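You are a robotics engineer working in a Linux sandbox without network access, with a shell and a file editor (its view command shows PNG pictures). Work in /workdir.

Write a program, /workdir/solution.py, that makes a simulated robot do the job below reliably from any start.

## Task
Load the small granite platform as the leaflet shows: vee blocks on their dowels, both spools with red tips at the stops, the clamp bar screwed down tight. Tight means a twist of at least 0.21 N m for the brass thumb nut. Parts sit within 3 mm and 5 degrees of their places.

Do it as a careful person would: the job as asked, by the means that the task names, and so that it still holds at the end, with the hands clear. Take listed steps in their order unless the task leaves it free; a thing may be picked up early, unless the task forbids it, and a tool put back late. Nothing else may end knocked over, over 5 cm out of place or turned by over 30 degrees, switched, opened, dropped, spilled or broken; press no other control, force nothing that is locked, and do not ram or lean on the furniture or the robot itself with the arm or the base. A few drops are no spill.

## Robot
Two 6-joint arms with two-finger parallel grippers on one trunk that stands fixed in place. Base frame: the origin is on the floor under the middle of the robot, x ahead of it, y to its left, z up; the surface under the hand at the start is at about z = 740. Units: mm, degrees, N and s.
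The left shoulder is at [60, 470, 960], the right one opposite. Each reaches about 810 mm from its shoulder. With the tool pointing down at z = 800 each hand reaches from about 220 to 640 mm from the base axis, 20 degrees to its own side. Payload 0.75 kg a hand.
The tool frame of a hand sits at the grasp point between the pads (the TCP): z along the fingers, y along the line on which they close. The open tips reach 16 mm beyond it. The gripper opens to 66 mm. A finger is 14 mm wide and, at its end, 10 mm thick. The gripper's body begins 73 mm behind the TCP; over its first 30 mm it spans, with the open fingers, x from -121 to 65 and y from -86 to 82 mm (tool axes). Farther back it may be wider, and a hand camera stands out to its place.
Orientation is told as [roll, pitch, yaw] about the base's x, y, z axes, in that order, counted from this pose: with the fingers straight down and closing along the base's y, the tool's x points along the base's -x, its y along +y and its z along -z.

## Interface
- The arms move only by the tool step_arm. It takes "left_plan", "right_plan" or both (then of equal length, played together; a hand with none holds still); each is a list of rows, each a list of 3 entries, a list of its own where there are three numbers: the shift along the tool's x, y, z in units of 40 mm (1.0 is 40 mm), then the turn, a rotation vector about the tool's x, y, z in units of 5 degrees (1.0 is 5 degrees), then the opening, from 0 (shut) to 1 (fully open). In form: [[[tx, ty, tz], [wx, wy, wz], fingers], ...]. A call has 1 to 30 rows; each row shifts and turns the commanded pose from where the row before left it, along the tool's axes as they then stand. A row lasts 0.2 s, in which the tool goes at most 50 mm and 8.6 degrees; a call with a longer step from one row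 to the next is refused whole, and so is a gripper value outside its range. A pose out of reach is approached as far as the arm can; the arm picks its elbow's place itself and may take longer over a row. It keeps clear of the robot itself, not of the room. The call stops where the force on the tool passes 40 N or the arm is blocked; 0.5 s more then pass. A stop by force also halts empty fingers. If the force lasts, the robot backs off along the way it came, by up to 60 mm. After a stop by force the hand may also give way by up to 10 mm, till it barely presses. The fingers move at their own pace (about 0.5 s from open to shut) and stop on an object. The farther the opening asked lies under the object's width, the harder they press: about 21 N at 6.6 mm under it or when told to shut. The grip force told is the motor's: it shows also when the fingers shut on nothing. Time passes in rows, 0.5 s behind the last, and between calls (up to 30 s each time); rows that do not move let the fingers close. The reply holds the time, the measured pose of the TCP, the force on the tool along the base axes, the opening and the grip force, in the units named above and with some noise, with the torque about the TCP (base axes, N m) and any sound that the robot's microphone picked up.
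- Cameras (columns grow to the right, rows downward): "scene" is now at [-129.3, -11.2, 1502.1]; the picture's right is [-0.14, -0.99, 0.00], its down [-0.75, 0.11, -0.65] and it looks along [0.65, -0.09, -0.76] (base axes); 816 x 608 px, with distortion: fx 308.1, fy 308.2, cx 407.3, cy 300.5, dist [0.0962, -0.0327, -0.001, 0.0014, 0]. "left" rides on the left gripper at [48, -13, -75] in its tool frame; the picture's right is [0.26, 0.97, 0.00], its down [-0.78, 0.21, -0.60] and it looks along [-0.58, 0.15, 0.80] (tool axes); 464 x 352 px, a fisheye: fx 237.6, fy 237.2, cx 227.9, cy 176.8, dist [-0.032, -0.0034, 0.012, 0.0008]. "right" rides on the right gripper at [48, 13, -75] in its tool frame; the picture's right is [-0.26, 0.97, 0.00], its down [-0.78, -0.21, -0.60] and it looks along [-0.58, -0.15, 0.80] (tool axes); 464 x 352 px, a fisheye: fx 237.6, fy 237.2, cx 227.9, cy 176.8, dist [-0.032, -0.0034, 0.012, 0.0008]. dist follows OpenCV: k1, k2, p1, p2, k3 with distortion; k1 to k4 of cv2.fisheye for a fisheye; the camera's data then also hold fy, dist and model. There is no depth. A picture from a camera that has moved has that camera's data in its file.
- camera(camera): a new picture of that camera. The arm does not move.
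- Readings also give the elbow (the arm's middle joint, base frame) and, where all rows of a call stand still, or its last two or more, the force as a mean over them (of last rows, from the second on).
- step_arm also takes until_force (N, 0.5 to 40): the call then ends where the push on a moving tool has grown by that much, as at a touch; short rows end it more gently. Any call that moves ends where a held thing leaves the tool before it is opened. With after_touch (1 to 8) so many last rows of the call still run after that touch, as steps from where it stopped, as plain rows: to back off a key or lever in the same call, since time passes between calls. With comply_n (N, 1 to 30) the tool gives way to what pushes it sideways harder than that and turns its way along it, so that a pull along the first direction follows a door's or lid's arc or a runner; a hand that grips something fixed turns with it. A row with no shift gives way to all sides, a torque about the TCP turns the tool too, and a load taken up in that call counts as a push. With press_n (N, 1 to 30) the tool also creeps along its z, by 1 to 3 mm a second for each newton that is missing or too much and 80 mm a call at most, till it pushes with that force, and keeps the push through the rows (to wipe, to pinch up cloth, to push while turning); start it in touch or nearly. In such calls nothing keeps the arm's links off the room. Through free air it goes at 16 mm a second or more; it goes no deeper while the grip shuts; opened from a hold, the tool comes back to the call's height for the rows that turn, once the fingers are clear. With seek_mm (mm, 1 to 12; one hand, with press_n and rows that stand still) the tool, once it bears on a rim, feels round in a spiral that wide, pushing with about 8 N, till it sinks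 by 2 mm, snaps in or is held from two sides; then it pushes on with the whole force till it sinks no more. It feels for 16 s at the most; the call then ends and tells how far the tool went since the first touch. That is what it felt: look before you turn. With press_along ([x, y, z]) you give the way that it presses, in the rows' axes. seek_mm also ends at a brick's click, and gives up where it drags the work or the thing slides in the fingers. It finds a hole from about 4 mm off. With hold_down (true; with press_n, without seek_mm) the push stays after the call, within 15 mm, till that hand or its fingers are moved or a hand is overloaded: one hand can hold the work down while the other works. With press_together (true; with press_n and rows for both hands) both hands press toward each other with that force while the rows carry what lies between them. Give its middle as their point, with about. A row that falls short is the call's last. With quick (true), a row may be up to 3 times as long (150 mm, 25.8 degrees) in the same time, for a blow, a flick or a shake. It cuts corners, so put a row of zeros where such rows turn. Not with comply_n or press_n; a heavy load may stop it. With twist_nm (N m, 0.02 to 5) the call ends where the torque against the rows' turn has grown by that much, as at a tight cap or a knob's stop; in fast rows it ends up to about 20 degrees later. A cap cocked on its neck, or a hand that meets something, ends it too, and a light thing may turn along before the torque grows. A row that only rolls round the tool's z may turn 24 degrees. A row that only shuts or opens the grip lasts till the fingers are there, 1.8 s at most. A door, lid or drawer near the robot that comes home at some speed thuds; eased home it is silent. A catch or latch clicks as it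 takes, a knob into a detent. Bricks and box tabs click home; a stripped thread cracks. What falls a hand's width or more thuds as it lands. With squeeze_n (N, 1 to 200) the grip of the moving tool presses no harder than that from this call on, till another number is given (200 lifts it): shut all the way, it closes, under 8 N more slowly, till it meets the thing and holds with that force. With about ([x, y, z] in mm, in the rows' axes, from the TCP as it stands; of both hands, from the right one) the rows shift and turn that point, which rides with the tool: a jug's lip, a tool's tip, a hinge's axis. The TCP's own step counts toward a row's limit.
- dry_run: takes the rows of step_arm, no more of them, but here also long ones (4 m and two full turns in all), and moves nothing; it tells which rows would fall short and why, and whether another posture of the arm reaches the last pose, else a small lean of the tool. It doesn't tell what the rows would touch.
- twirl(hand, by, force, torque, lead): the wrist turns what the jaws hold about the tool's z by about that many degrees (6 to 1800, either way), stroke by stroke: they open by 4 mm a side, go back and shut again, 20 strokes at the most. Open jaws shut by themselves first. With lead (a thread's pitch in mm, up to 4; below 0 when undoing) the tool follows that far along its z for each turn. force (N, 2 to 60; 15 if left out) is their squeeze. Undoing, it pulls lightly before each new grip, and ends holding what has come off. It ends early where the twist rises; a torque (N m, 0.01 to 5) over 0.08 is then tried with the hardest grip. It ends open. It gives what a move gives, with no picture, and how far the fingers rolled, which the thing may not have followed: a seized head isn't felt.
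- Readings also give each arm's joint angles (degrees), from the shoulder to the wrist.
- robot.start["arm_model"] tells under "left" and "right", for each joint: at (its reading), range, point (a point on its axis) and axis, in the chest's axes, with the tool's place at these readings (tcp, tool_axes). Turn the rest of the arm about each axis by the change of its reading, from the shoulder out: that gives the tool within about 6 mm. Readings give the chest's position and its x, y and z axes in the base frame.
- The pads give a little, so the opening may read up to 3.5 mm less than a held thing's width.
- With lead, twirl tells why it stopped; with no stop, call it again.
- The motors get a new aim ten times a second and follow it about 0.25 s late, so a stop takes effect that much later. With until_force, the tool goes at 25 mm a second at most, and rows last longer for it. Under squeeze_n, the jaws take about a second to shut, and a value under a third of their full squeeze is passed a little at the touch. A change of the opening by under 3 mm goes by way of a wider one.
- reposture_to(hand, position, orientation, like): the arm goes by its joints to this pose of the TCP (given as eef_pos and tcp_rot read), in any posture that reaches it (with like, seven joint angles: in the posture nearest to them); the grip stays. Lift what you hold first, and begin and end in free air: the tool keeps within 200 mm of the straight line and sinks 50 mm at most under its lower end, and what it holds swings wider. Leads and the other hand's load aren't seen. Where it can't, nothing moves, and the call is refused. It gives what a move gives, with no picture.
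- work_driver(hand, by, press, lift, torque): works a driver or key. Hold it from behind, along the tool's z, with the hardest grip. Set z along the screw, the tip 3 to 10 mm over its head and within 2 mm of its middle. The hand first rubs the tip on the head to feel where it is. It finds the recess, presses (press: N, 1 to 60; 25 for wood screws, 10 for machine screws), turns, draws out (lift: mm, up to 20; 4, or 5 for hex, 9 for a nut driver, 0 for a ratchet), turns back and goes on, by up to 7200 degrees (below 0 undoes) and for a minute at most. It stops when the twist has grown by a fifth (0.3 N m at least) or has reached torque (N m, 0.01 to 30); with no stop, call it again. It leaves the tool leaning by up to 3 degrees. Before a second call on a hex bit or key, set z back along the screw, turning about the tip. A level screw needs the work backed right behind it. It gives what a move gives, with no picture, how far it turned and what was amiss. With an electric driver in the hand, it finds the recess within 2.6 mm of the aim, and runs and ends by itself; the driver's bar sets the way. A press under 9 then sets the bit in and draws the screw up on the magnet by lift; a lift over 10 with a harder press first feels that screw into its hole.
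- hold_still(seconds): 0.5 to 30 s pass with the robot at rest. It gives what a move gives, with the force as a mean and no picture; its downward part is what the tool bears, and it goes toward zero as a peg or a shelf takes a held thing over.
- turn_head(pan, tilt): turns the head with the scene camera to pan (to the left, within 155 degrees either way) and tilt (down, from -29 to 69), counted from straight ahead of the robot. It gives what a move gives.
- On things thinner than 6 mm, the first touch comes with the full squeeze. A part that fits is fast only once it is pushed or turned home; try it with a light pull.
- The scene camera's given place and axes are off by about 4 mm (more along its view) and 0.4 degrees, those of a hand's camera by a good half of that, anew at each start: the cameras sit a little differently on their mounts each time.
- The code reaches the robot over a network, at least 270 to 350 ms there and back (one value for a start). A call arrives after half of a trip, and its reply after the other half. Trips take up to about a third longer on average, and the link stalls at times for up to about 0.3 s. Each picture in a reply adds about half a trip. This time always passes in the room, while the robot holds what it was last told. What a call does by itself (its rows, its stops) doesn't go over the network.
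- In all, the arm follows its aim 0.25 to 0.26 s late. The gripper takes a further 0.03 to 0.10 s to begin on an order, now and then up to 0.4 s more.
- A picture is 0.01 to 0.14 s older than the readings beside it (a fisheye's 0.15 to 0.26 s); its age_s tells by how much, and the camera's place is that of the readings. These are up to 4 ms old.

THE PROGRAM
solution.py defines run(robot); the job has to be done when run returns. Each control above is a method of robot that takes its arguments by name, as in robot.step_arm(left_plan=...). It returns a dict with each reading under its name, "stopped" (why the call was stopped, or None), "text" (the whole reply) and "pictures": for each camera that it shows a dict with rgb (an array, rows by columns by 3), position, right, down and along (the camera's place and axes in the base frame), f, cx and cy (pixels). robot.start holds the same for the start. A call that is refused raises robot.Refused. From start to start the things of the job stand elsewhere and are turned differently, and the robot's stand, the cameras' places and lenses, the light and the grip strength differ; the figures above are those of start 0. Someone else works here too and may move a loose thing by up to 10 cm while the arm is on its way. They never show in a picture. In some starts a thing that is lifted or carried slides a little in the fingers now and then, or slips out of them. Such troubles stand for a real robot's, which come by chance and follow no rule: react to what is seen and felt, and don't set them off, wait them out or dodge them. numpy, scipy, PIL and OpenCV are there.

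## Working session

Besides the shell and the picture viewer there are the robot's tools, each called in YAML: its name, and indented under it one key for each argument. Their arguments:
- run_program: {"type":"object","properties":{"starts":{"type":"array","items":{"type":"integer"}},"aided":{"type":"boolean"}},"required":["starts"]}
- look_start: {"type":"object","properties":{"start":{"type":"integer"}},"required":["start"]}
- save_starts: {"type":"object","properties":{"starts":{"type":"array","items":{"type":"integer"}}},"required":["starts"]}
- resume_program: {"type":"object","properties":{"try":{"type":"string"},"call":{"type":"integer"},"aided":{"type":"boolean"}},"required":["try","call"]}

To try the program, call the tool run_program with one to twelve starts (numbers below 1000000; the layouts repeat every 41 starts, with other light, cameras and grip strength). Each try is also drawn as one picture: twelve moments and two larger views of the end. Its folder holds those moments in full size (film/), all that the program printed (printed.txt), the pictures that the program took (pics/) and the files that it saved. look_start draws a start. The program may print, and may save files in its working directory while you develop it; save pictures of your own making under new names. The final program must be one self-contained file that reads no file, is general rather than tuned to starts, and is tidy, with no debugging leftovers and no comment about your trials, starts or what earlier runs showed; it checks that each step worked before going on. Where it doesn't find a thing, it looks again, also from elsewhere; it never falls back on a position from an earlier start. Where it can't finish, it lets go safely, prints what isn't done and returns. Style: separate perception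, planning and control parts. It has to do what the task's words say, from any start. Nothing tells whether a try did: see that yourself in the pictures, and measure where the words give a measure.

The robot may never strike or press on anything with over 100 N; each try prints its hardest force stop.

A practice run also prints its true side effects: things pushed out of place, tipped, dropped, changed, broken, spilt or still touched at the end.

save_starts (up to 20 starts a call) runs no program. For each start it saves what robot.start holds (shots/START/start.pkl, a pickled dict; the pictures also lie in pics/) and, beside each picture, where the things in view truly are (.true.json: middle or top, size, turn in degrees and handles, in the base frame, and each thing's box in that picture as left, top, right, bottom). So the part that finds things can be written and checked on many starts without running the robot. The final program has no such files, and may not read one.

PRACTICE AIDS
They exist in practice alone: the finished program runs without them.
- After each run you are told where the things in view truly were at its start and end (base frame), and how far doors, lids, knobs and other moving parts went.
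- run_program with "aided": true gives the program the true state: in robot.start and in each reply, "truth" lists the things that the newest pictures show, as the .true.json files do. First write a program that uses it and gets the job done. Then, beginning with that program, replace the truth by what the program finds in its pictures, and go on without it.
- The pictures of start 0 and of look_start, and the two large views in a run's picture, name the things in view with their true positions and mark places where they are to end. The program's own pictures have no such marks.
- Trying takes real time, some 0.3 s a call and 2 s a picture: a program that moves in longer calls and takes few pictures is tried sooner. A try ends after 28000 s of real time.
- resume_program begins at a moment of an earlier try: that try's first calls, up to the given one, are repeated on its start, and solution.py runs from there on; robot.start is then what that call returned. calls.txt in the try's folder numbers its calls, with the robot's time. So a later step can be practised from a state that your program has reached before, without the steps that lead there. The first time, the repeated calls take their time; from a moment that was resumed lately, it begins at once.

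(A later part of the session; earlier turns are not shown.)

```bash
cd /workdir; cat src/f_job.py src/d_control.py
```

```text
# ======================================================================================
# The job
# ======================================================================================

PLACERS = {VEE: seat_on_pins, SPOOL: seat_spool, BAR: seat_on_pins, NUT: start_nut}
LOOKOUTS = [(20, -200), (20, 200), (0, 0), (-130, 0), (130, -170), (130, 170), (-170, -280), (-170, 280), (60, -380), (60, 420)]
SIDE_VIEWS = [(0, 0), (50, 10), (-50, 10), (0, 25)]
MOST_SETBACKS = 10      # without any headway in between


class Job:
    def __init__(self, robot):
        self.link = Link(robot)
        self.hands = [Hand(self.link, side) for side in SIDES]
        self.room = None
        self.snug, self.tight = set(), set()    # the seats whose nuts are down on the bar, and tight
        self.ready = self.review_due = False
        self.grip, self.shun = [], []           # the grip that is being tried, and those that failed
        self.upset = set()                      # the kinds of which a part may have fallen
        self.setbacks = self.headway = 0

    # ---- looking

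    def set_up(self):
        for hand in self.hands:
            get_ready(hand)
        for pan, tilt in ((None, None), (0, 48), (15, 42), (-15, 42)):
            if pan is not None:
                self.link.call('turn_head', pan=pan, tilt=tilt)
            picture = self.link.picture('scene')
            platform = find_platform(picture)
            if platform is not None:
                break
        else:
            raise Setback('the platform is not in sight')
        self.room = Room(platform, find_leaflet(picture, platform))
        self.survey(picture)
        for hand in self.hands:
            hand.room = self.room
        for hand in self.hands:
            calibrate(self.use(hand))
        self.ready = True

    def survey(self, picture):
        """List the loose things anew from a picture of the scene camera.

        That camera tells heights badly and does not see behind things: there, what a hand has seen still counts.
        """
        room, camera = self.room, picture.pose
        known, room.loose = [part for part in room.loose if part.seen_closely], []
        others = room.bodies(camera)
        for part in [part for kind in KINDS for part in find_parts(picture, camera, room, kind, others)]:
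            same = [old for old in known if old.kind is part.kind and meets(old, camera, unit(part.mark - camera[:3, 3]))]
            known = [old for old in known if old not in same]
            room.loose.append(same[0] if same and (same[0].on_platform or part.on_platform) else part)
        pallet = find_pallet(picture, room.platform, [part for part in room.loose if part.in_pocket])
        room.pallet = room.pallet if pallet is None else pallet
        for part in known:
            if room.lacks(part.kind) and is_hidden(part, camera, others):
                room.loose.append(part)
        note('survey', [(p.kind.name, p.middle.round().tolist(), round(p.pose[2, 2])) for p in room.loose],
             None if room.pallet is None else room.pallet[:2, 3])

    def parts_in(self, sight, kind, near=None):
        """Find the loose parts of a kind in a hand's picture, measure each closely and keep it on the list."""
        room, found = self.room, []
        others = sight.covers + room.bodies(sight.camera, without_loose=kind)
        for seen in find_parts(sight.picture, sight.camera, room, kind, others, near, kind in self.upset):
            part = next((old for old in room.loose if old not in found and old.could_be(seen)), seen)
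            poses = [seen.pose] + seen.lookalikes
            fit = sight.measure_loose(part, [part.pose] + poses if part.seen_closely else poses + [part.pose] * (part is not seen))
            note('  found', kind.name, round(fit.share, 2), fit.count, seen.middle, carry(fit.pose, kind.middle), fit.pose[2])
            if fit.share > 0.5 and fit.count > 25 if Part(kind, fit.pose).awkward else fit.share > 0.33:
                part.pose = shift(0, 0, max(TABLE_Z - carry(fit.pose, kind.shape.corners)[:, 2].min(), 0)) @ fit.pose
                part.seen_closely = True
                room.loose += [part] * (part is seen)
                found.append(part)
        return found

    def inspect(self, hand, part):
        """Measure a loose part from near by; after each setback, from another side."""
        outward = np.arctan2(*(part.middle - hand.model.shoulder)[1::-1])
        swing, tilt = SIDE_VIEWS[self.setbacks % len(SIDE_VIEWS)]
        self.measure(part, look_at(self.use(hand), part.middle, 190, outward + rad(swing), rad(30 if part.kind is NUT else tilt)))
        if part.kind is NUT and part.on_side:       # only a view along its rim shows on which side the hub is
            swing = (np.arctan2(*part.pose[1::-1, 2]) - outward) % np.pi - np.pi / 2
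            self.measure(part, look_at(hand, part.middle, 150, outward + swing))

    def measure(self, part, sight):
        if sight is None:
            return
        if part.awkward:
            sight.locate_hand()
            fit = sight.measure(part, [3, 3, 4, 5, 5, 4])
            if part.seen_closely and fit.share > part.kind.least_share + 0.3 and part.kind is not NUT:
                part.pose = fit.pose
                return
        if part not in self.parts_in(sight, part.kind, part.mark):
            self.room.loose.remove(part)
            raise Setback(f'the {part.kind.name} is not where it was')

    def search(self, kind):
        """Look round the platform with the hands' cameras for parts that the scene camera does not show."""
        for x, y in LOOKOUTS:
            point = carry(self.room.platform, [x, y, TABLE_Z - PLATE_Z])
            sight = look_at(self.use(self.nearest(point)), point, 260)
            if sight is not None:
                self.parts_in(sight, kind)
            if not self.room.lacks(kind):
                return
        raise Setback(f'a {kind.name} is not to be found')

    def views_of_platform(self):
        middle = self.room.platform[:3, 3] + [0, 0, 20]
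        first = self.nearest(middle)
        for hand in [first] + [other for other in self.hands if other is not first]:
            outward = np.arctan2(*(middle - hand.model.shoulder)[1::-1])
            for swing, tilt in ((0, 15), (50 * SIDES[hand.side], 35)):
                sight = look_at(self.use(hand), middle, 190, outward + rad(swing), rad(tilt))
                if sight is not None and sight.locate_hand():
                    yield sight

    def review(self, seats, sights):
        """Make sure that parts are in their seats; those that are not, and what lies on them, count as loose again."""
        doubts = {seat: [] for seat in seats}
        for sight in sights:
            for seat in list(doubts):
                fit, verdict = sight.check_seat(seat)
                if verdict:
                    del doubts[seat]
                elif verdict is not None:
                    doubts[seat].append(fit)
            if not doubts:
                break
        wrong = [seat for seat, fits in doubts.items() if len(fits) > 1]
        for seat in wrong:
            part, fit = self.room.seated.pop(seat), max(doubts[seat], key=lambda fit: fit.share)
            self.snug.discard(seat)
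            self.tight.discard(seat)
            if fit.share > part.kind.least_share:
                part.pose = fit.pose
                self.room.loose.append(part)
        return not wrong

    # ---- handling

    def nearest(self, point):
        return min(self.hands, key=lambda hand: norm(hand.model.shoulder - point))

    def use(self, hand):
        for other in self.hands:
            if other is not hand:
                other.park()
        return hand

    def take(self, leg):
        hand, kind = self.use(leg.hand), leg.part.kind
        note('leg', kind.name, hand.side, leg.grip // 72, leg.grip % 72 * 5, leg.seat and leg.seat.name, round(leg.total, 1))
        self.grip = [(hand, kind, leg.pose_at(leg.start) @ kind.grips[leg.grip])]
        pick(hand, leg)

    def fetch(self, seat):
        """Pick up a part for a seat, by way of the table if need be; gives the leg that ends there, if one is needed."""
        parts = [part for part in self.room.loose if part.kind is seat.kind]
        parts = [part for part in parts if part.on_platform][:1] or parts
        for reluctance in (0, 3, 6, 12, 12, 12):
            leg = plan_carry(self.room, self.hands, parts, seat, self.shun, reluctance)
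            part = leg.part if leg else parts[0]
            self.inspect(leg.hand if leg else self.nearest(part.middle), part)
            if self.has_caught(part):
                return None
            leg = plan_carry(self.room, self.hands, [part], seat, self.shun, reluctance)
            if leg is None or self.is_balky(part):
                self.clear_away(part)
            else:
                self.take(leg)
                if leg.seat:
                    return leg
                lay_down(leg.hand, leg.pose_at(leg.end))
            parts = [part]
        raise Setback(f'the {seat.kind.name} does not get to its seat')

    def fill(self, seat):
        leg = self.fetch(seat)
        if leg is None:
            return
        part = PLACERS[seat.kind](leg.hand, seat, leg.pose_at(leg.end))
        self.room.loose.remove(part)
        part.pose = shift(0, 0, THREAD_START * (seat.kind is NUT)) @ self.room.platform @ seat.pose
        self.room.seated[seat] = part
        sight = leg.hand.look()
        sight.locate_hand(False)
        if not self.review([seat], itertools.chain([sight], self.views_of_platform())):
            raise Setback(f'the {seat.name} is not in its seat')
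        self.grip = []

    def has_caught(self, part):
        """Whether a loose nut sits rightly on a stud as it is; it is then left there to be screwed down."""
        for seat in self.room.empty_seats(part.kind) if part.kind is NUT else ():
            off = offset(part.pose, self.room.platform @ seat.pose)
            if norm(off[:2]) < 2.5 and -2.5 < off[2] < THREAD_START + 2.5 and part.pose[2, 2] > np.cos(rad(6)):
                self.room.loose.remove(part)
                part.pose, self.room.seated[seat] = shift(0, 0, off[2]) @ self.room.platform @ seat.pose, part
                return True
        return False

    def is_balky(self, part):
        """Whether several grips have failed on a part where it lies."""
        return sum(kind is part.kind and norm(tool[:3, 3] - part.middle) < 30 + kind.radius
                   for _, kind, tool in self.shun) > 2 and not part.in_pocket

    def clear_away(self, part):
        """Bring a part to the open table or, where it cannot be gripped, drag it to where it has more room."""
        leg = None if self.is_balky(part) or can_tip(self.room, part) else plan_clearing(self.room, self.hands, part, self.shun)
        self.upset.add(part.kind)
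        if leg is None:
            hand, tool, move = plan_drag(self.room, self.hands, part)
            note('drag', part.kind.name, hand.side, part.middle, move, tool[:3, 2])
            self.shun = [failed for failed in self.shun if failed[1] is not part.kind]
            drag(self.use(hand), part, tool, move)
        else:
            self.take(leg)
            lay_down(leg.hand, leg.pose_at(leg.end))

    def tighten(self, seat):
        """Run a nut down on the bar or, if it is there, make it tight."""
        nut, self.room.seated[seat] = (self.room.seated.pop(seat),) * 2     # after a setback the other nut has its turn
        hand, sweep = plan_strokes(self.room, self.hands, nut)
        screw_down(self.use(hand), nut, sweep, seat in self.snug)
        (self.tight if seat in self.snug else self.snug).add(seat)

    def recover(self):
        """Free the hands and look at everything anew."""
        self.upset |= {kind for _, kind, _ in self.grip}
        self.shun, self.grip = self.shun + self.grip, []
        for hand in self.hands:
            come_free(hand)
        for hand in self.hands:
            hand.park()
        self.survey(self.link.picture('scene'))
        self.review_due = bool(self.room.seated)

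    def step(self):
        """Do the next thing that is to be done; tells whether the job is complete."""
        room = self.room
        empty = [seat for seat in SEATS if seat not in room.seated]
        nuts = [seat for seat in room.seated if seat.kind is NUT]
        slack = [seat for seat in nuts if seat not in self.snug]
        slack += [seat for seat in nuts if seat not in self.tight and not empty]
        lacking = [kind for kind in KINDS if room.lacks(kind)]
        if self.review_due:
            if not self.review(list(room.seated), self.views_of_platform()):
                raise Setback('a part has left its seat')
            self.review_due = False
        elif lacking:
            self.search(lacking[0])
        elif slack:
            self.tighten(slack[0])
            self.review_due = len(self.tight) == 2
        elif not empty:
            return True
        else:
            on_top = [seat for seat in room.seated if empty[0] in seat.rests_on]
            strays = [part for part in room.loose if part.on_platform and part.kind is not empty[0].kind]
            if on_top:
                self.unload(on_top[-1])
            elif strays:
                self.inspect(self.nearest(strays[0].middle), strays[0])
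                self.clear_away(strays[0])
            else:
                self.fill(empty[0])
                self.review_due = len(empty) > 1 and empty[1].kind is BAR
        return False

    def unload(self, seat):
        """Take a part off again, so as to get at a seat under it."""
        part = self.room.seated.pop(seat)
        self.room.loose.append(part)
        self.inspect(self.nearest(part.middle), part)
        self.clear_away(part)

    def work(self):
        shaken = False
        for _ in range(200):
            try:
                if not self.ready:
                    self.set_up()
                elif shaken:
                    self.recover()
                shaken = False
                if self.step():
                    return
                headway = len(self.room.seated) + len(self.snug) + len(self.tight)
                if headway > self.headway:
                    self.headway, self.setbacks = headway, 0
            except Setback as setback:
                print(f'setback: {setback}')
                note('SETBACK', setback)
                self.setbacks, shaken = self.setbacks + 1, True
                if self.setbacks > (MOST_SETBACKS if self.ready else 3):
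                    return

    def finish(self):
        """Leave the hands empty and clear, and tell what is not done."""
        for hand in self.hands:
            try:
                if hand.room is not None:
                    come_free(hand)
                    hand.park()
            except Setback as setback:
                print(f'setback: {setback}')
        seated = self.room.seated if self.room else {}
        left = [f'the {seat.name} is not in place' for seat in SEATS if seat not in seated]
        left += [f'the {seat.name} is not tight' for seat in seated if seat.kind is NUT and seat not in self.tight]
        print('not done: ' + '; '.join(left) if left else 'The platform is loaded and both nuts are tight.')


def run(robot):
    job = Job(robot)
    job.work()
    job.finish()


# ======================================================================================
# Control
# ======================================================================================

def note(*words):
    """Development trace."""


class Link:
    """The robot with its newest readings."""

    def __init__(self, robot):
        self.robot, self.readings = robot, dict(robot.start)

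    def call(self, name, **arguments):
        try:
            reply = getattr(self.robot, name)(**arguments)
        except self.robot.Refused as refusal:
            raise Setback(f'{name} was refused: {refusal}') from None
        self.readings.update(reply)
        return reply

    def picture(self, camera):
        return Picture(self.call('camera', camera=camera)['pictures'][camera])


class Arm:
    """Moves one arm along joint paths and makes up for the sag and friction of its joints."""

    SAG = rad([0, 0.19, 0.08, 0, 0.17, 0])          # for each N m of the arm's own weight
    GIVE = rad([1.0, 0.22, 0.25, 0.7, 1.2, 4.0])    # for each N m from outside

    def __init__(self, link, side):
        self.link, self.side, self.model = link, side, Kinematics(side)
        self.goal = self.q              # where the motors' aim takes the joints if nothing is in the way
        self.slack = np.zeros(6)        # how far the aim is ahead of that, within the joints' friction
        self.command = self.aim(self.goal, self.slack)
        self.fingers = FULL_OPENING

    def reading(self, name):
        return np.array(self.link.readings[f'{self.side}_{name}'], float)

    @property
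    def read_pose(self):
        rotation = Rotation.from_euler('xyz', self.reading('tcp_rot'), degrees=True).as_matrix()
        return frame(rotation * [-1, 1, -1], self.reading('eef_pos'))

    @property
    def q(self):
        return self.model.solve(self.read_pose)[0]

    @property
    def opening(self):
        return float(self.reading('opening'))

    def friction(self, q):
        """How far an aim has to be ahead before the joint slides."""
        return rad([0.15, 0.53, 0.4, 0.1, 0.21, 0.12] + np.abs(self.model.load(q)) * [0, 0.08, 0, 0, 0, 0])

    def aim(self, goal, ahead):
        return self.model.pose(goal + ahead - self.SAG * self.model.load(goal))

    def bend(self, goal, push):
        """How far the joints give way when the tool pushes with a force, given in N along the base's axes."""
        tool, points, axes = self.model.chain(goal)
        return self.GIVE * (np.cross(axes, tool[:3, 3] - points) @ push) / 1000

    def take_stock(self):
        """In free air: go on from the joints' readings, and put a part of what they are off down to the aim."""
        q = self.q
        off = untwist(inv(self.model.pose(self.goal)) @ self.read_pose)
        note('      stock', off[:3], deg(off[3:]), deg(q - self.goal), self.side, 'J', (deg([q, self.goal, self.slack, self.friction(q)]).round(2).tolist()))
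        size = norm(off[:3]) / 5 + deg(norm(off[3:]))
        self.command = self.command @ twist(off * np.clip(0.2 + 0.3 * size, 0.35, 0.8))
        self.goal, self.slack = q, self.model.solve(self.command)[0] + self.SAG * self.model.load(q) - q

    def rows_to(self, goal, keenness=8.0, push=None, stride=1.0):
        """The rows that take the joints to a goal, where the tool is to `push` on what it touches."""
        band = self.friction(goal)
        self.slack = np.clip(self.slack + np.clip(keenness * (goal - self.goal), -2 * band, 2 * band), -band, band)
        a, b = self.command, self.aim(goal, self.slack + (0 if push is None else self.bend(goal, push)))
        self.goal, self.command, step = goal, b, untwist(inv(a) @ b)
        ways = [a] + between(a, b, int(max(norm(step[:3]) / 47, deg(norm(step[3:])) / 8.2) / stride) + 1)
        steps = [untwist(inv(c) @ d) for c, d in zip(ways, ways[1:])]
        return [[(s[:3] / 40).tolist(), (deg(s[3:]) / 5).tolist(), self.fingers / FULL_OPENING] for s in steps]

    def finger_rows(self, *openings):
        self.fingers = float(np.clip(openings[-1], 0, FULL_OPENING))
        return [[[0, 0, 0], [0, 0, 0], float(np.clip(opening / FULL_OPENING, 0, 1))] for opening in openings]

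    def send(self, rows, **options):
        """Play rows; tells why the robot stopped, if it did."""
        for k in range(0, len(rows), 30):
            stopped = self.link.call('step_arm', **{self.side + '_plan': rows[k:k + 30]}, **options)['stopped']
            if stopped:
                self.start_afresh()
                return stopped
        return None

    def play(self, goals, keenness=8.0, pushes=None, **options):
        pushes = pushes or [None] * len(goals)
        return self.send([row for goal, push in zip(goals, pushes) for row in self.rows_to(goal, keenness, push)], **options)

    def relax(self):
        """Aim at the place where the joints are, so that the tool stops pushing on what it touches."""
        self.goal, self.slack = self.q, self.friction(self.q) * [0, 1, 0, 0, 0, 0]
        self.play([self.goal])

    def start_afresh(self):
        """After a stop the robot's aim is the pose that it reads."""
        self.goal, self.slack, self.command = self.q, self.SAG * self.model.load(self.q), self.read_pose

    def follow(self, goal, pace, **options):
        """Go straight, in the joints, to a goal at about `pace` mm a row."""
        start = self.goal
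        ways = [self.model.pose(start + (goal - start) * s) for s in np.linspace(0, 1, 7)]
        steps = np.array([untwist(inv(a) @ b) for a, b in zip(ways, ways[1:])])
        size = 6 * max(norm(steps[:, :3], axis=1).max(), 250 * norm(steps[:, 3:], axis=1).max())
        count = int(max(size, 200 * np.abs(goal - start).max()) / pace) + 1
        return self.play([start + (goal - start) * k / count for k in range(1, count + 1)], **options)

    def set_fingers(self, opening):
        self.send(self.finger_rows(opening))

    def close_on(self, width):
        """Shut the fingers, slowly where they meet a thing of about this width."""
        self.send(self.finger_rows(width + 2, width - 3, 0))


class Hand(Arm):
    """An arm with its camera, moving to true poses in the room."""

    def __init__(self, link, side):
        super().__init__(link, side)
        self.home = self.model.solve(tool_pose([320, 270 * SIDES[side], 1000]))[0]
        self.parking = self.model.solve(tool_pose([290, 430 * SIDES[side], 1010]))[0]
        self.start_pose, self.room, self.calibration = self.read_pose, None, None
        self.part = None                # the part between the fingers
        self.gripped = self.held = None     # its pose in the tool's frame when it was gripped, and as last seen

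    @property
    def tool(self):
        return self.calibration.tool(self.q)

    def joints(self, tool, point=PAD):
        """The readings for a pose; at the end of its reach the tool leans outward a little, about a point."""
        pivot = carry(tool, point)
        axis = unit(np.cross(tool[:3, 2], pivot - self.model.shoulder))
        for lean in rad(np.arange(0, 6.1, 0.5)):
            q, left = self.calibration.joints(turned_about(tool, twist(np.r_[0, 0, 0, axis * lean]), pivot))
            if left > 3 and self.model.leeway(q) > rad(-1):
                return q
        raise Setback(f'a pose is out of the {self.side} hand\'s reach')

    def look(self):
        return Sight(self.link.picture(self.side), self.calibration, self.opening + 2.0 * (self.part is not None),
                     self.room)

    def skin(self):
        points, margins = hand_skin(self.side, max(self.opening, self.fingers))
        if self.part is None:
            return points, margins
        load = carry(self.held, part_skin(self.part.kind))
        return np.r_[points, load], np.r_[margins, np.full(len(load), 2.0)]

    def free_move(self, goal, pace):
        self.take_stock()
        stopped = self.follow(goal, pace)
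        if stopped:
            raise Setback(f'the {self.side} hand stopped: {stopped}')

    def travel(self, goal):
        """Go round the things in the room to a posture."""
        self.calibration.local = np.eye(4)
        way = plan_way(self, Obstacles.of(self.room), self.q, goal, *self.skin())
        for k, waypoint in enumerate(way):
            near = norm(self.calibration.tool(waypoint)[:3, 3] - self.tool[:3, 3]) < 140 and k in (0, len(way) - 1)
            self.free_move(waypoint, 18 if near else 34 if self.part is None else 28)

    def park(self):
        if np.abs(self.q - self.parking).max() > rad(4):
            self.travel(self.parking)

    def miss(self, tool, point=PAD):
        """How far a point of the tool, and the tool's turn, are from where they are to be; in the tool's axes."""
        return untwist(shift(-np.asarray(point)) @ inv(self.tool) @ tool @ shift(point))

    def nudge(self, tool, point=PAD):
        """One short step in free air toward a pose; what is right already is left as it is."""
        self.take_stock()
        miss = self.miss(tool, point)
        if norm(miss[:3]) > 5 or norm(miss[3:]) > rad(3):
            stopped = self.follow(self.joints(tool, point), 8)
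        else:
            slope = self.model.jacobian(self.goal)
            slope[:3] += np.cross(slope[3:].T, point).T
            weigh = np.kron(np.eye(2), self.tool[:3, :3]) * np.r_[1, 1, 0.4, [1 / rad(0.6)] * 3][:, None]
            slope, miss = weigh @ slope, weigh @ miss
            change = np.linalg.solve(slope.T @ slope + np.eye(6) / rad(2.0) ** 2, slope.T @ miss)
            stopped = self.play([self.goal + change], keenness=25)
        if stopped:
            raise Setback(f'the {self.side} hand met something: {stopped}')

    def settle(self, tool, tolerance):
        """Come to rest at a pose in free air."""
        for attempt in range(4):
            miss = self.miss(tool)
            miss, turned = self.tool[:3, :3] @ miss[:3] * [1, 1, 0.6], deg(norm(miss[3:]))
            if norm(miss) < tolerance and turned < tolerance:
                return
            if attempt > 1 and norm(miss) > 5:
                raise Setback(f'the {self.side} hand does not get to its place')
            self.nudge(tool)

    def glide(self, tools, **options):
        """Pass through poses, one a row, going on from the last aim whatever the tool touches."""
        return self.play([self.joints(tool) for tool in tools], **options)
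```

```bash
cd /workdir; cat src/c_planning.py
```

```text
# ======================================================================================
# Planning: obstacles, grips, ways of the arm
# ======================================================================================

def skin(corners, spacing):
    """Points all over a convex piece."""
    corners = np.asarray(corners, float)
    points = [corners]
    for a, b, c in corners[ConvexHull(corners).simplices]:
        n = int(2 * max(norm(a - b), norm(b - c), norm(c - a)) / spacing) + 1
        i, j = np.array([(i, j) for i in range(n + 1) for j in range(n + 1 - i)]).T[..., None] / n
        points.append(a + (b - a) * i + (c - a) * j)
    points = np.concatenate(points)
    _, first = np.unique((points / spacing).round(), axis=0, return_index=True)
    return np.r_[corners, points[first]]


FINGER_SKIN = np.concatenate([skin(piece, spacing) for piece, spacing in zip(finger_pieces(), (4.5, 9, 12))])
BODY_SKIN = np.concatenate([skin(box(-22, 22, -86, 86, -103, -73), 11), skin(box(-121, -22, -24, 24, -135, -82), 11),
                            skin(box(-38, 38, -38, 38, -240, -103), 25)])
CAMERA_SKIN = skin([(x, y, z) for x, z in ((41, -80), (55, -70), (65, -84), (51, -95)) for y in (2, 26)], 7)


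def hand_skin(side, opening):
    """Points on a hand in its tool frame, and the room to be left round each."""
    finger = FINGER_SKIN + [0, opening / 2, 0]
    points = np.concatenate([finger, finger * [1, -1, 1], BODY_SKIN, CAMERA_SKIN * [1, -SIDES[side], 1]])
    return points, np.interp(-points[:, 2], [-12, 20, 75, 130], [1.0, 1.8, 3, 7])


@functools.lru_cache(maxsize=None)
def body_corners(side):
    points = np.r_[BODY_SKIN, CAMERA_SKIN * [1, -SIDES[side], 1]]
    return points[ConvexHull(points).vertices]


@functools.lru_cache(maxsize=None)
def part_skin(kind):
    return np.concatenate([skin(box(*bounds[:6]), 7) for bounds in kind.bulk])


class Obstacles:
    """Boxes and cylinders that the hands keep clear of."""

    def __init__(self, placed):
        self.placed = placed
        bounds = np.array([b[:6] for _, b in placed], float).reshape(-1, 3, 2)
        self.frames = np.array([inv(pose @ shift(b.mean(1))) for (pose, _), b in zip(placed, bounds)])
        self.halves = (bounds[..., 1] - bounds[..., 0]) / 2
        self.round = np.array([len(b) > 6 for _, b in placed])

    @classmethod
    def of(cls, room, without=None):
        fixed = [(-2000, 2000, -2000, 2000, -400, -68), (-93, 93, -153, 153, -68, -12), (-68, 68, -115, 115, -12, 0)]
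        for s in (-1, 1):
            y = s * STUD_Y
            fixed += [(-8, 8, y - 8, y + 8, 0, POST_TOP, True), (-4, 4, y - 4, y + 4, 0, STUD_TOP, True),
                      (STOP_X, 64, s * SLOT - 6, s * SLOT + 6, 0, 35)]
            fixed += [(x - 3, x + 3, s * d - 3, s * d + 3, 0, DOWEL_TOP, True) for x in (-SLOT, SLOT) for d in (16, 60)]
        placed = [(room.platform, bounds) for bounds in fixed]
        placed += [(room.leaflet, (-8, 60, -220, 220, -30, 315)), (np.eye(4), STAND)]
        placed += [(room.pallet, (-78, 78, -38, 38, 0, 35))] * (room.pallet is not None)
        for part in room.parts(without):
            placed += [(part.pose, bounds) for bounds in part.kind.bulk]
            placed += [(part.pose, (-18, 18, -18, 18, 20, 58, True))] * part.in_pocket
        return cls(placed)

    def plus(self, pose, bulk):
        return Obstacles(self.placed + [(pose, bounds) for bounds in bulk])

    def distances(self, points, which=slice(None)):
        frames, halves = self.frames[which], self.halves[which]
        local = np.abs(points @ frames[:, :3, :3].transpose(0, 2, 1) + frames[:, None, :3, 3])
        round_ = self.round[which]
        local[round_, :, 0], local[round_, :, 1] = np.hypot(local[round_, :, 0], local[round_, :, 1]), 0
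        out = local - halves[:, None]
        most = np.maximum(np.maximum(out[..., 0], out[..., 1]), out[..., 2])
        np.maximum(out, 0, out=out)
        return np.sqrt(np.einsum('ijk,ijk->ij', out, out)) + np.minimum(most, 0)

    def gaps(self, pose, points):
        """The room, up to 25 mm, round each of the points that ride on a pose."""
        points = carry(pose, points)
        near = self.distances(points[::25]).min(1) < 60
        return self.distances(points, near).min(0, initial=25.0)

    def clearance(self, pose, points, margins):
        return (self.gaps(pose, points) - margins).min()


def effort(calibration, tools):
    """How awkward tool poses are for an arm; infinite where it cannot take them."""
    q, left = calibration.joints(tools)
    tilt = deg(np.arccos(np.clip(-tools[..., 2, 2], -1, 1)))
    leeway = deg(calibration.model.leeway(q))
    cost = (tilt / 50) ** 2 + np.maximum(0, 2.5 - left / 13) ** 2 + np.maximum(0, 1.1 - leeway / 16) ** 2
    cost += 0.5 * np.maximum(0, 4 - leeway) ** 2
    return np.where((left > 4) & (leeway > 0.3) & (tilt < 72), cost, np.inf)


def backed_off(tool, distance):
    """The pose from which an empty hand comes in: back along the fingers and up."""
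    return shift(unit(np.array([0, 0, 1.0]) - 1.5 * tool[:3, 2]) * distance) @ tool


class Station:
    """The ways in which one hand can grip a part at one pose, and lift it by `rise`.

    `gap` is the room on either side of the part between the open fingers. Only the grips that are `wanted` are
    looked at, each in the first `count` of the makeshifts.
    """

    def __init__(self, hand, kind, pose, rise, gap, obstacles, wanted, stopover=False, count=1):
        self.hand, self.kind, self.pose, self.rise, self.gap, self.obstacles = hand, kind, pose, rise, gap, obstacles
        self.stopover, twins = stopover, kind.twins
        if kind.round and abs(pose[2, 2]) < 0.97:
            pose = pose @ turn(2, np.arctan2(-pose[2, 0], pose[2, 1]))
            twins = twins[::12] if stopover else twins
        self.tools = np.concatenate([(pose @ twins)[:, None] @ grips for grips in kind.makeshifts[:count]])
        self.costs = np.full(self.tools.shape[:2], np.inf)
        fit = (self.tools[..., 2, 2] < -0.3) & wanted
        fit[fit] = (self.tools[fit][:, 2, :3] @ body_corners(hand.side).T).min(1) + self.tools[fit][:, 2, 3] > TABLE_Z + 3
        tools = self.tools[fit]
        self.costs[fit] = (effort(hand.calibration, tools) + effort(hand.calibration, shift(0, 0, rise) @ tools)) / 2
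        self.costs += np.repeat([cost for _, _, cost in MAKESHIFTS[:count]], len(twins))[:, None]
        self.checked = np.zeros(self.costs.shape, bool)
        self.with_part = None

    @property
    def grip_costs(self):
        return self.costs.min(0)

    def confirm(self, grip):
        """Whether the cheapest way with this grip is known to be clear; if it is not known, it is checked."""
        way = self.costs[:, grip].argmin(), grip
        if self.checked[way]:
            return True
        self.checked[way] = True
        self.with_part = self.with_part or self.obstacles.plus(self.pose, self.kind.bulk)
        points, margins = hand_skin(self.hand.side, min(self.kind.widths[grip] + 2 * self.gap, FULL_OPENING))
        tool, room = self.tools[way], 3.0
        for distance in (0, 12, 26, 45):
            room = min(room, (self.with_part.gaps(backed_off(tool, distance), points) / margins).min())
            if room < 0.6:
                break
        reachable = room >= 0.6 and np.isfinite(effort(self.hand.calibration, backed_off(tool, 45)))
        self.costs[way] += 0.4 * (3 - room) ** 2 + 15 * max(1 - room, 0) if reachable else np.inf
        return False


class Leg:
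    """One carry by one hand, from a station to another one."""

    def __init__(self, part, start, end, seat):
        self.part, self.start, self.end, self.seat, self.hand = part, start, end, seat, start.hand
        self.grip = 0

    def cost(self):
        """The cost of the best grip; stopovers are many, and are not checked for room yet."""
        while True:
            costs = self.start.grip_costs + self.end.grip_costs + self.part.kind.grip_costs
            self.grip = costs.argmin()
            if np.isinf(costs[self.grip]) or all(s.confirm(self.grip) for s in (self.end, self.start) if not s.stopover):
                return costs[self.grip]

    def confirm(self):
        return self.end.confirm(self.grip) and self.start.confirm(self.grip)

    def pose_at(self, station):
        return station.tools[station.costs[:, self.grip].argmin(), self.grip] @ inv(self.part.kind.grips[self.grip])


def free_places(room, kind, obstacles, rests):
    """Poses on the open table at which a part may be laid down to be gripped anew, each with a cost."""
    x0, y0, _ = room.platform[:3, 3]
    spots = grid_of(x0 + np.arange(-205, 40, 24.0), y0 + np.arange(-336, 400, 24.0), TABLE_Z + 25)
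    spots = spots[obstacles.distances(spots, slice(1, None)).min(0) > 40]
    chance, points, places = np.random.default_rng(len(spots)), part_skin(kind)[::3], []
    for k in chance.integers(len(spots), size=600 if len(spots) else 0):
        rest = rests[chance.integers(len(rests))]
        pose = shift(spots[k, 0], spots[k, 1], TABLE_Z) @ turn(2, chance.uniform(-np.pi, np.pi)) @ rest
        placed = carry(pose, points)
        gap = obstacles.distances(placed, slice(1, None)).min()
        edge = min(placed[:, 0].min() - (x0 - 270), placed[:, 1].min() - (y0 - 410))
        if gap > 22 and edge > 25:
            rolls = kind.round and abs(pose[2, 2]) < 0.9
            places.append((pose, 25 / gap + (25 + 60 * rolls) / edge + 1.0 * rolls * abs(pose[1, 2])))
    return places[:260]


def plate_places(room, obstacles):
    """Poses between the dowels at which one hand may leave a vee block for the other, each with a cost."""
    poses = [room.platform @ shift(0, y, 0) @ turn(2, yaw) for y in (-24, 0, 24) for yaw in rad(np.arange(0, 180, 15))]
    gaps = [obstacles.distances(carry(pose, part_skin(VEE)), slice(3, None)).min() for pose in poses]
    return [(pose, 25 / gap + 0.3) for pose, gap in zip(poses, gaps) if gap > 10]


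def rise_of(part):
    """How far a part has to be lifted to be free of what it lies in."""
    if part.on_platform:
        return 32.0
    return 30.0 if part.in_pocket else 15.0


def pick_stations(room, hands, part, shun, cramped=False):
    """Both hands' ways to grip a loose part; `shun` lists grips that failed, which are then thought less of."""
    kind, obstacles = part.kind, Obstacles.of(room, without=part)
    gap = 4.0 if part.on_platform or cramped else 6.5
    count = 1 if not cramped else len(MAKESHIFTS) if part.on_platform and not kind.round else 2
    stations = [Station(hand, kind, part.pose, rise_of(part), gap, obstacles, kind.usual | cramped, count=count)
                for hand in hands]
    for station in stations:
        for hand, failed, tool in shun:
            if hand is station.hand and failed is kind:
                alike = np.einsum('...ij,ij', station.tools[..., :3, :3], tool[:3, :3]) > 2.9
                station.costs += 1.5 * (alike & (norm(station.tools[..., :3, 3] - tool[:3, 3], axis=-1) < 40))
    return stations


def stopovers(hands, kind, obstacles, places, wanted):
    """For each free place, its cost and both hands' ways to grip a part there."""
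    return [(cost, [Station(hand, kind, pose, rise_of(Part(kind, pose)), 6.5, obstacles, wanted, stopover=True)
                    for hand in hands]) for pose, cost in places]


def plan_carry(room, hands, parts, seat, shun=(), reluctance=0.0):
    """The first leg of the easiest way to bring one of the parts to a seat, directly or by a stopover; or None."""
    kind, target = seat.kind, room.platform @ seat.pose
    routes = [(part, pick_stations(room, hands, part, shun),
               [Station(hand, kind, target, seat.rise + 4, 3.5, Obstacles.of(room, without=part), kind.usual)
                for hand in hands]) for part in parts]
    options = [(0.0, [Leg(part, start, end, seat)]) for part, starts, ends in routes for start, end in zip(starts, ends)]
    direct = cheapest(options)
    if direct is not None and direct.total < 2.5 + reluctance:
        return direct
    obstacles = Obstacles.of(room, without=parts[0] if len(parts) == 1 else None)
    places = free_places(room, kind, obstacles, kind.rests[:1]) + (plate_places(room, obstacles) if kind is VEE else [])
    for cost, stops in stopovers(hands, kind, obstacles, places, kind.usual):
        options += [(0.7 + reluctance + cost, [Leg(part, start, stops[i], None), Leg(part, stops[j], end, seat)])
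                    for part, starts, ends in routes for i, start in enumerate(starts) for j, end in enumerate(ends)]
    return cheapest(options)


def plan_clearing(room, hands, part, shun=()):
    """A leg that brings a part to the open table, where it lies rightly or can be set right from; or None."""
    kind, obstacles = part.kind, Obstacles.of(room, without=part)
    picks = [(1.0 * cramped, pick_stations(room, hands, part, shun, cramped)) for cramped in (False, True)]
    places = [(pose, cost + 0.4 * k) for k, rest in enumerate(kind.rests[:1] + kind.toppling)
              for pose, cost in free_places(room, kind, obstacles, [rest])]
    stops = stopovers(hands, kind, obstacles, places, True)
    if stops and kind is not SPOOL:
        righting = [np.min([cost + both[k].grip_costs for cost, both in stops], axis=0) + kind.grip_costs for k in (0, 1)]
        for cost, both in stopovers(hands, kind, obstacles, free_places(room, kind, obstacles, kind.rests[1:2]), True):
            stops.append((cost + 2 + min(min((stop.grip_costs + on).min() for stop, on in zip(both, righting)), 8), both))
    stops = [(cost + 6 * (norm(both[0].pose[:2, 3] - part.middle[:2]) < 50), both) for cost, both in stops]
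    return cheapest([(extra + cost, [Leg(part, start, stop, None)])
                     for cost, both in stops for extra, starts in picks for start, stop in zip(starts, both)])


def can_tip(room, part):
    """Whether a part is the bar, on its side on the table, with room to be tipped over onto its pad."""
    tipped = carry(shift(-25 * part.pose[:3, 2]) @ part.pose, part_skin(part.kind))
    return (part.kind is BAR and part.on_side and not part.awkward and room.is_safe(tipped.mean(0), False)
            and Obstacles.of(room, without=part).distances(tipped, slice(1, None)).min() > 8)


def plan_drag(room, hands, part):
    """A hand, its pose with the shut fingertips on top of a part, and a shift that gives it room or tips it over."""
    kind, obstacles = part.kind, Obstacles.of(room, without=part)
    points, walls = carry(part.pose, part_skin(kind)), slice(3 if part.on_platform else 1, None)
    funnel = np.concatenate([cylinder(0, 0, 22 + z / 2, z, z + 10, 12) for z in (0, 20, 40)]) + top_at(part, part.middle)

    def crowding(move):
        return sum(np.exp(-obstacles.distances(some + move, walls).min(0) / 12).mean() for some in (points, funnel))

    def keeps_clear(move):
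        gaps = [obstacles.distances(points + move * share, walls).min() for share in np.linspace(0, 1, 7)]
        return min(gaps) > min(gaps[0] - 1.5, 2) and room.is_safe(part.middle + move, part.on_platform)

    moves = [level(angle) * length for angle in rad(np.arange(0, 360, 15)) for length in (15, 25, 40, 60)]
    moves.sort(key=lambda move: crowding(move) + norm(move) / 2000 + 10 * (not keeps_clear(move)))
    if can_tip(room, part):
        moves[0] = -25 * part.pose[:3, 2] * [1, 1, 0]
    spots = carry(part.pose, [kind.middle + [x, 0, 0] for x in ((0, -40, 40) if kind is BAR else (0,))])
    spots = [top_at(part, spot) for spot in spots]
    wishes = [(tilt, heading, roll) for tilt in rad(np.arange(0, 46, 9)) for heading in rad(np.arange(0, 360, 20))
              for roll in rad(np.arange(0, 360, 30))]
    tools = np.array([tool_pose(spot, *wish) @ shift(-TIP) for spot in spots for wish in wishes])
    for move in moves[:16:3]:
        costs = np.array([effort(hand.calibration, tools) + effort(hand.calibration, shift(move) @ tools)
                          + effort(hand.calibration, shift(0, 0, 40) @ tools) for hand in hands])
        costs += np.repeat([norm(spot[:2] - part.middle[:2]) / 30 for spot in spots], len(wishes))
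        for k, i in zip(*np.unravel_index(np.argsort(costs, axis=None)[:600], costs.shape)):
            way = [tools[i], shift(move) @ tools[i], shift(move / 2) @ tools[i], backed_off(tools[i], 20), backed_off(tools[i], 45)]
            if np.isfinite(costs[k, i]) and all(obstacles.clearance(tool, *hand_skin(hands[k].side, 0)) > 1.5 for tool in way):
                return hands[k], tools[i], move
    raise Setback(f'no hand can get at the {kind.name}')


def top_at(part, point):
    """The point of a part's upper side that is above another one."""
    above = np.array([point[0], point[1], part.middle[2] + 200])
    depth = cast([(part.kind.shape, shift(-above) @ part.pose)], unit(grid_of([-2, 0, 2], [-2, 0, 2], -200.0)))[0].min()
    return above - UP * min(depth, 200)


def plan_lay_down(hand):
    """A pose on the open table for the held part, however it sits in the fingers."""
    kind, obstacles = hand.part.kind, Obstacles.of(hand.room)
    points, margins = hand_skin(hand.side, hand.opening + 12)
    hanging = tool_pose([0, 0, 0]) @ hand.held
    hanging[2, 3] -= min(carry(hanging, kind.shape.corners)[:, 2].min(), -TIP[2] - 4)
    for rest in kind.rests[:1 if kind is SPOOL else 2] + [hanging]:
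        places = free_places(hand.room, kind, obstacles, [rest])
        poses = [(pose @ twin, cost) for pose, cost in places for twin in (kind.twins[:1] if rest is hanging else kind.twins)]
        tools = np.array([pose for pose, _ in poses]).reshape(-1, 4, 4) @ inv(hand.held)
        costs = (effort(hand.calibration, tools) + [cost for _, cost in poses]
                 + norm(tools[:, :3, 3] - hand.tool[:3, 3], axis=1) / 300)
        for k in np.argsort(costs)[:150]:
            if costs[k] < 8 and min(obstacles.clearance(backed_off(tools[k], d), points, margins) for d in (0, 20, 45)) > 0:
                return poses[k][0]
    raise Setback(f'there is no place to lay the {kind.name} down')


def plan_first_turn(hand, tool, stud):
    """Poses that turn a held nut clockwise about its stud, as far as the arm has room for."""
    obstacles, tools = Obstacles.of(hand.room), [tool]
    for angle in rad(np.arange(6, 91, 6)):
        turned = turned_about(tool, turn(2, -angle), stud)
        q, left = hand.calibration.joints(turned)
        if left < 16 or hand.model.leeway(q) < rad(3) or obstacles.clearance(turned, *hand_skin(hand.side, NUT_OPENING)) < 1:
            break
        tools.append(turned)
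    return tools


STROKE_STEP = rad(6)
NUT_OPENING = 40.0


def plan_strokes(room, hands, nut):
    """The hand that can sweep widest round a nut on its stud, and its poses, clockwise, in the nut's frame."""
    obstacles, seat = Obstacles.of(room, without=nut), shift(nut.pose[0, 3], nut.pose[1, 3], PLATE_Z + BAR_TOP)
    headings = np.array([turn(2, -angle) for angle in np.arange(0, 2 * np.pi - 1e-6, STROKE_STEP)])
    best = (0.0, None, None)
    for hand in hands:
        points, margins = hand_skin(hand.side, NUT_OPENING)
        for tilt in range(-55, 56, 5):
            sweep = headings @ NUT.grips[tilt // 5]
            q, left = hand.calibration.joints(seat @ sweep)
            free = (left > 20) & (hand.model.leeway(q) > rad(4))
            free[free] = [obstacles.clearance(tool, points, margins) > 0.5 for tool in seat @ sweep[free]]
            smooth = free & np.roll(free, -1) & (np.abs(np.roll(q, -1, 0) - q).max(1) < 3.5 * STROKE_STEP)
            for first in np.nonzero(smooth)[0]:
                count = np.r_[np.roll(smooth, -first)[:30], False].argmin()
                merit = count * (1 - (tilt / 75) ** 2) + 0.01 * np.roll(left, -first)[:count + 1].min()
                if count >= 4 and merit > best[0]:
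                    best = merit, hand, np.roll(sweep, -first, 0)[:count + 1]
    if best[1] is None:
        raise Setback('no hand has room to turn the nut')
    return best[1:]


def cheapest(options):
    """The first leg of the cheapest option; an option's grips are checked for room only when it is in the lead."""
    queue = [(0.0, k) for k in range(len(options))]
    for _ in range(60000):
        if not queue:
            break
        bound, k = heapq.heappop(queue)
        extra, legs = options[k]
        cost = extra + sum(leg.cost() for leg in legs)
        if cost <= bound + 1e-9 and all(leg.confirm() for leg in legs[::-1]):
            legs[0].total = cost
            return legs[0]
        if np.isfinite(cost):
            heapq.heappush(queue, (cost, k))
    return None


def tool_pose(position, tilt=0.0, heading=0.0, roll=0.0):
    """The fingers point down, leaning by `tilt` toward `heading`."""
    return shift(position) @ turn(2, heading) @ turn(1, -tilt) @ turn(2, roll) @ turn(1, np.pi)


def plan_view(hand, obstacles, point, distance, heading=None, tilt=0.0):
    """A pose from which the hand's camera sees a point clear of the open fingers, as near as can be to a wish."""
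    model = hand.calibration.model
    outward = np.arctan2(*(point - model.shoulder)[1::-1])
    heading = outward if heading is None else heading
    spot = inv(hand.calibration.mount)[:3, 3] + distance * unit(np.array([-0.3, 0.15 * SIDES[hand.side], 1]))
    wishes = np.array([(t, outward + h, r) for t in rad(np.arange(0, 56, 8)) for h in rad(np.arange(-90, 91, 15))
                       for r in rad([-40, 0, 40])])
    tools = np.array([tool_pose(point, *wish) @ shift(-spot) for wish in wishes])
    costs = effort(hand.calibration, tools) + (wishes[:, 1] - heading) ** 2 + 4 * (wishes[:, 0] - tilt) ** 2
    costs += 0.3 * np.abs(wishes[:, 2])
    for k in np.argsort(costs)[:80]:
        if np.isfinite(costs[k]) and obstacles.clearance(tools[k], *hand_skin(hand.side, FULL_OPENING)) > 14:
            return tools[k]
    return None


def raised(calibration, q, height):
    """The joints with the tool lifted to a height, and drawn in as far as the arm's length calls for."""
    model, tool = calibration.model, calibration.tool(q)
    tool = shift(0, 0, max(height - tool[2, 3], 0)) @ tool
    wrist = carry(tool, [0, 0, -model.HAND]) - model.shoulder
    out = norm(wrist[:2])
    spare = np.sqrt(max(592 ** 2 - wrist[2] ** 2, 1)) - out
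    lifted = calibration.joints(shift(*(wrist[:2] / out * min(spare, 0)), 0) @ tool)[0]
    if abs(lifted[3] - q[3]) > rad(25):     # a nearly straight wrist would whip round
        lifted[3:] = q[3:]
    return np.clip(lifted, model.LOW + rad(3), model.HIGH - rad(3))


def way_room(calibration, obstacles, waypoints, points, margins, wish, least):
    """By how much a way keeps the distance `wish`, unless that is under `least`; next to its ends less is asked."""
    tools = []
    for a, b in zip(waypoints, waypoints[1:]):
        count = int(np.abs((b - a) * [650, 650, 500, 250, 250, 130]).max() / 14) + 1
        tools += [calibration.tool(a + (b - a) * k / count) for k in range(count)]
    tools.append(calibration.tool(waypoints[-1]))
    first, last = (obstacles.clearance(tools[k], points, margins) for k in (0, -1))
    gone = np.r_[0, np.cumsum(norm(np.diff([tool[:3, 3] for tool in tools], axis=0), axis=1))] * wish / 120
    asked = np.minimum(np.minimum(first + gone, last + gone[-1] - gone) - 3, wish)
    room = np.inf
    for k in np.argsort(np.arange(len(tools)) % 5, kind='stable'):
        room = min(room, obstacles.clearance(tools[k], points, margins) - asked[k])
        if room < least:
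            break
    return room


def plan_way(hand, obstacles, start, goal, points, margins):
    """Joint waypoints from one posture to another, as low over the things in between as may be."""
    calibration, ways = hand.calibration, [[goal]]
    for rung, height in itertools.product((400, 60), (800, 850, 890, 915, 940, 975, 1010)):
        down_to_start, last = ([raised(calibration, q, z) for z in np.arange(height, calibration.tool(q)[2, 3] + 8, -rung)]
                               for q in (start, goal))
        first = down_to_start[::-1]
        ways += [way + [goal] for way in ([last, first, first + last] if first and last else [first + last]) if way]
        ways += [first + [hand.home] + last + [goal]] * (height > 950)
    for wish in (14, 5):
        best = (-4.0, None)
        for way in ways:
            room = way_room(calibration, obstacles, [start] + way, points, margins, wish, best[0])
            if room >= 0:
                return way
            best = max(best, (room, way), key=lambda found: found[0])
        if best[1] is not None:
            return best[1]
    raise Setback(f'no clear way for the {hand.side} hand')
```

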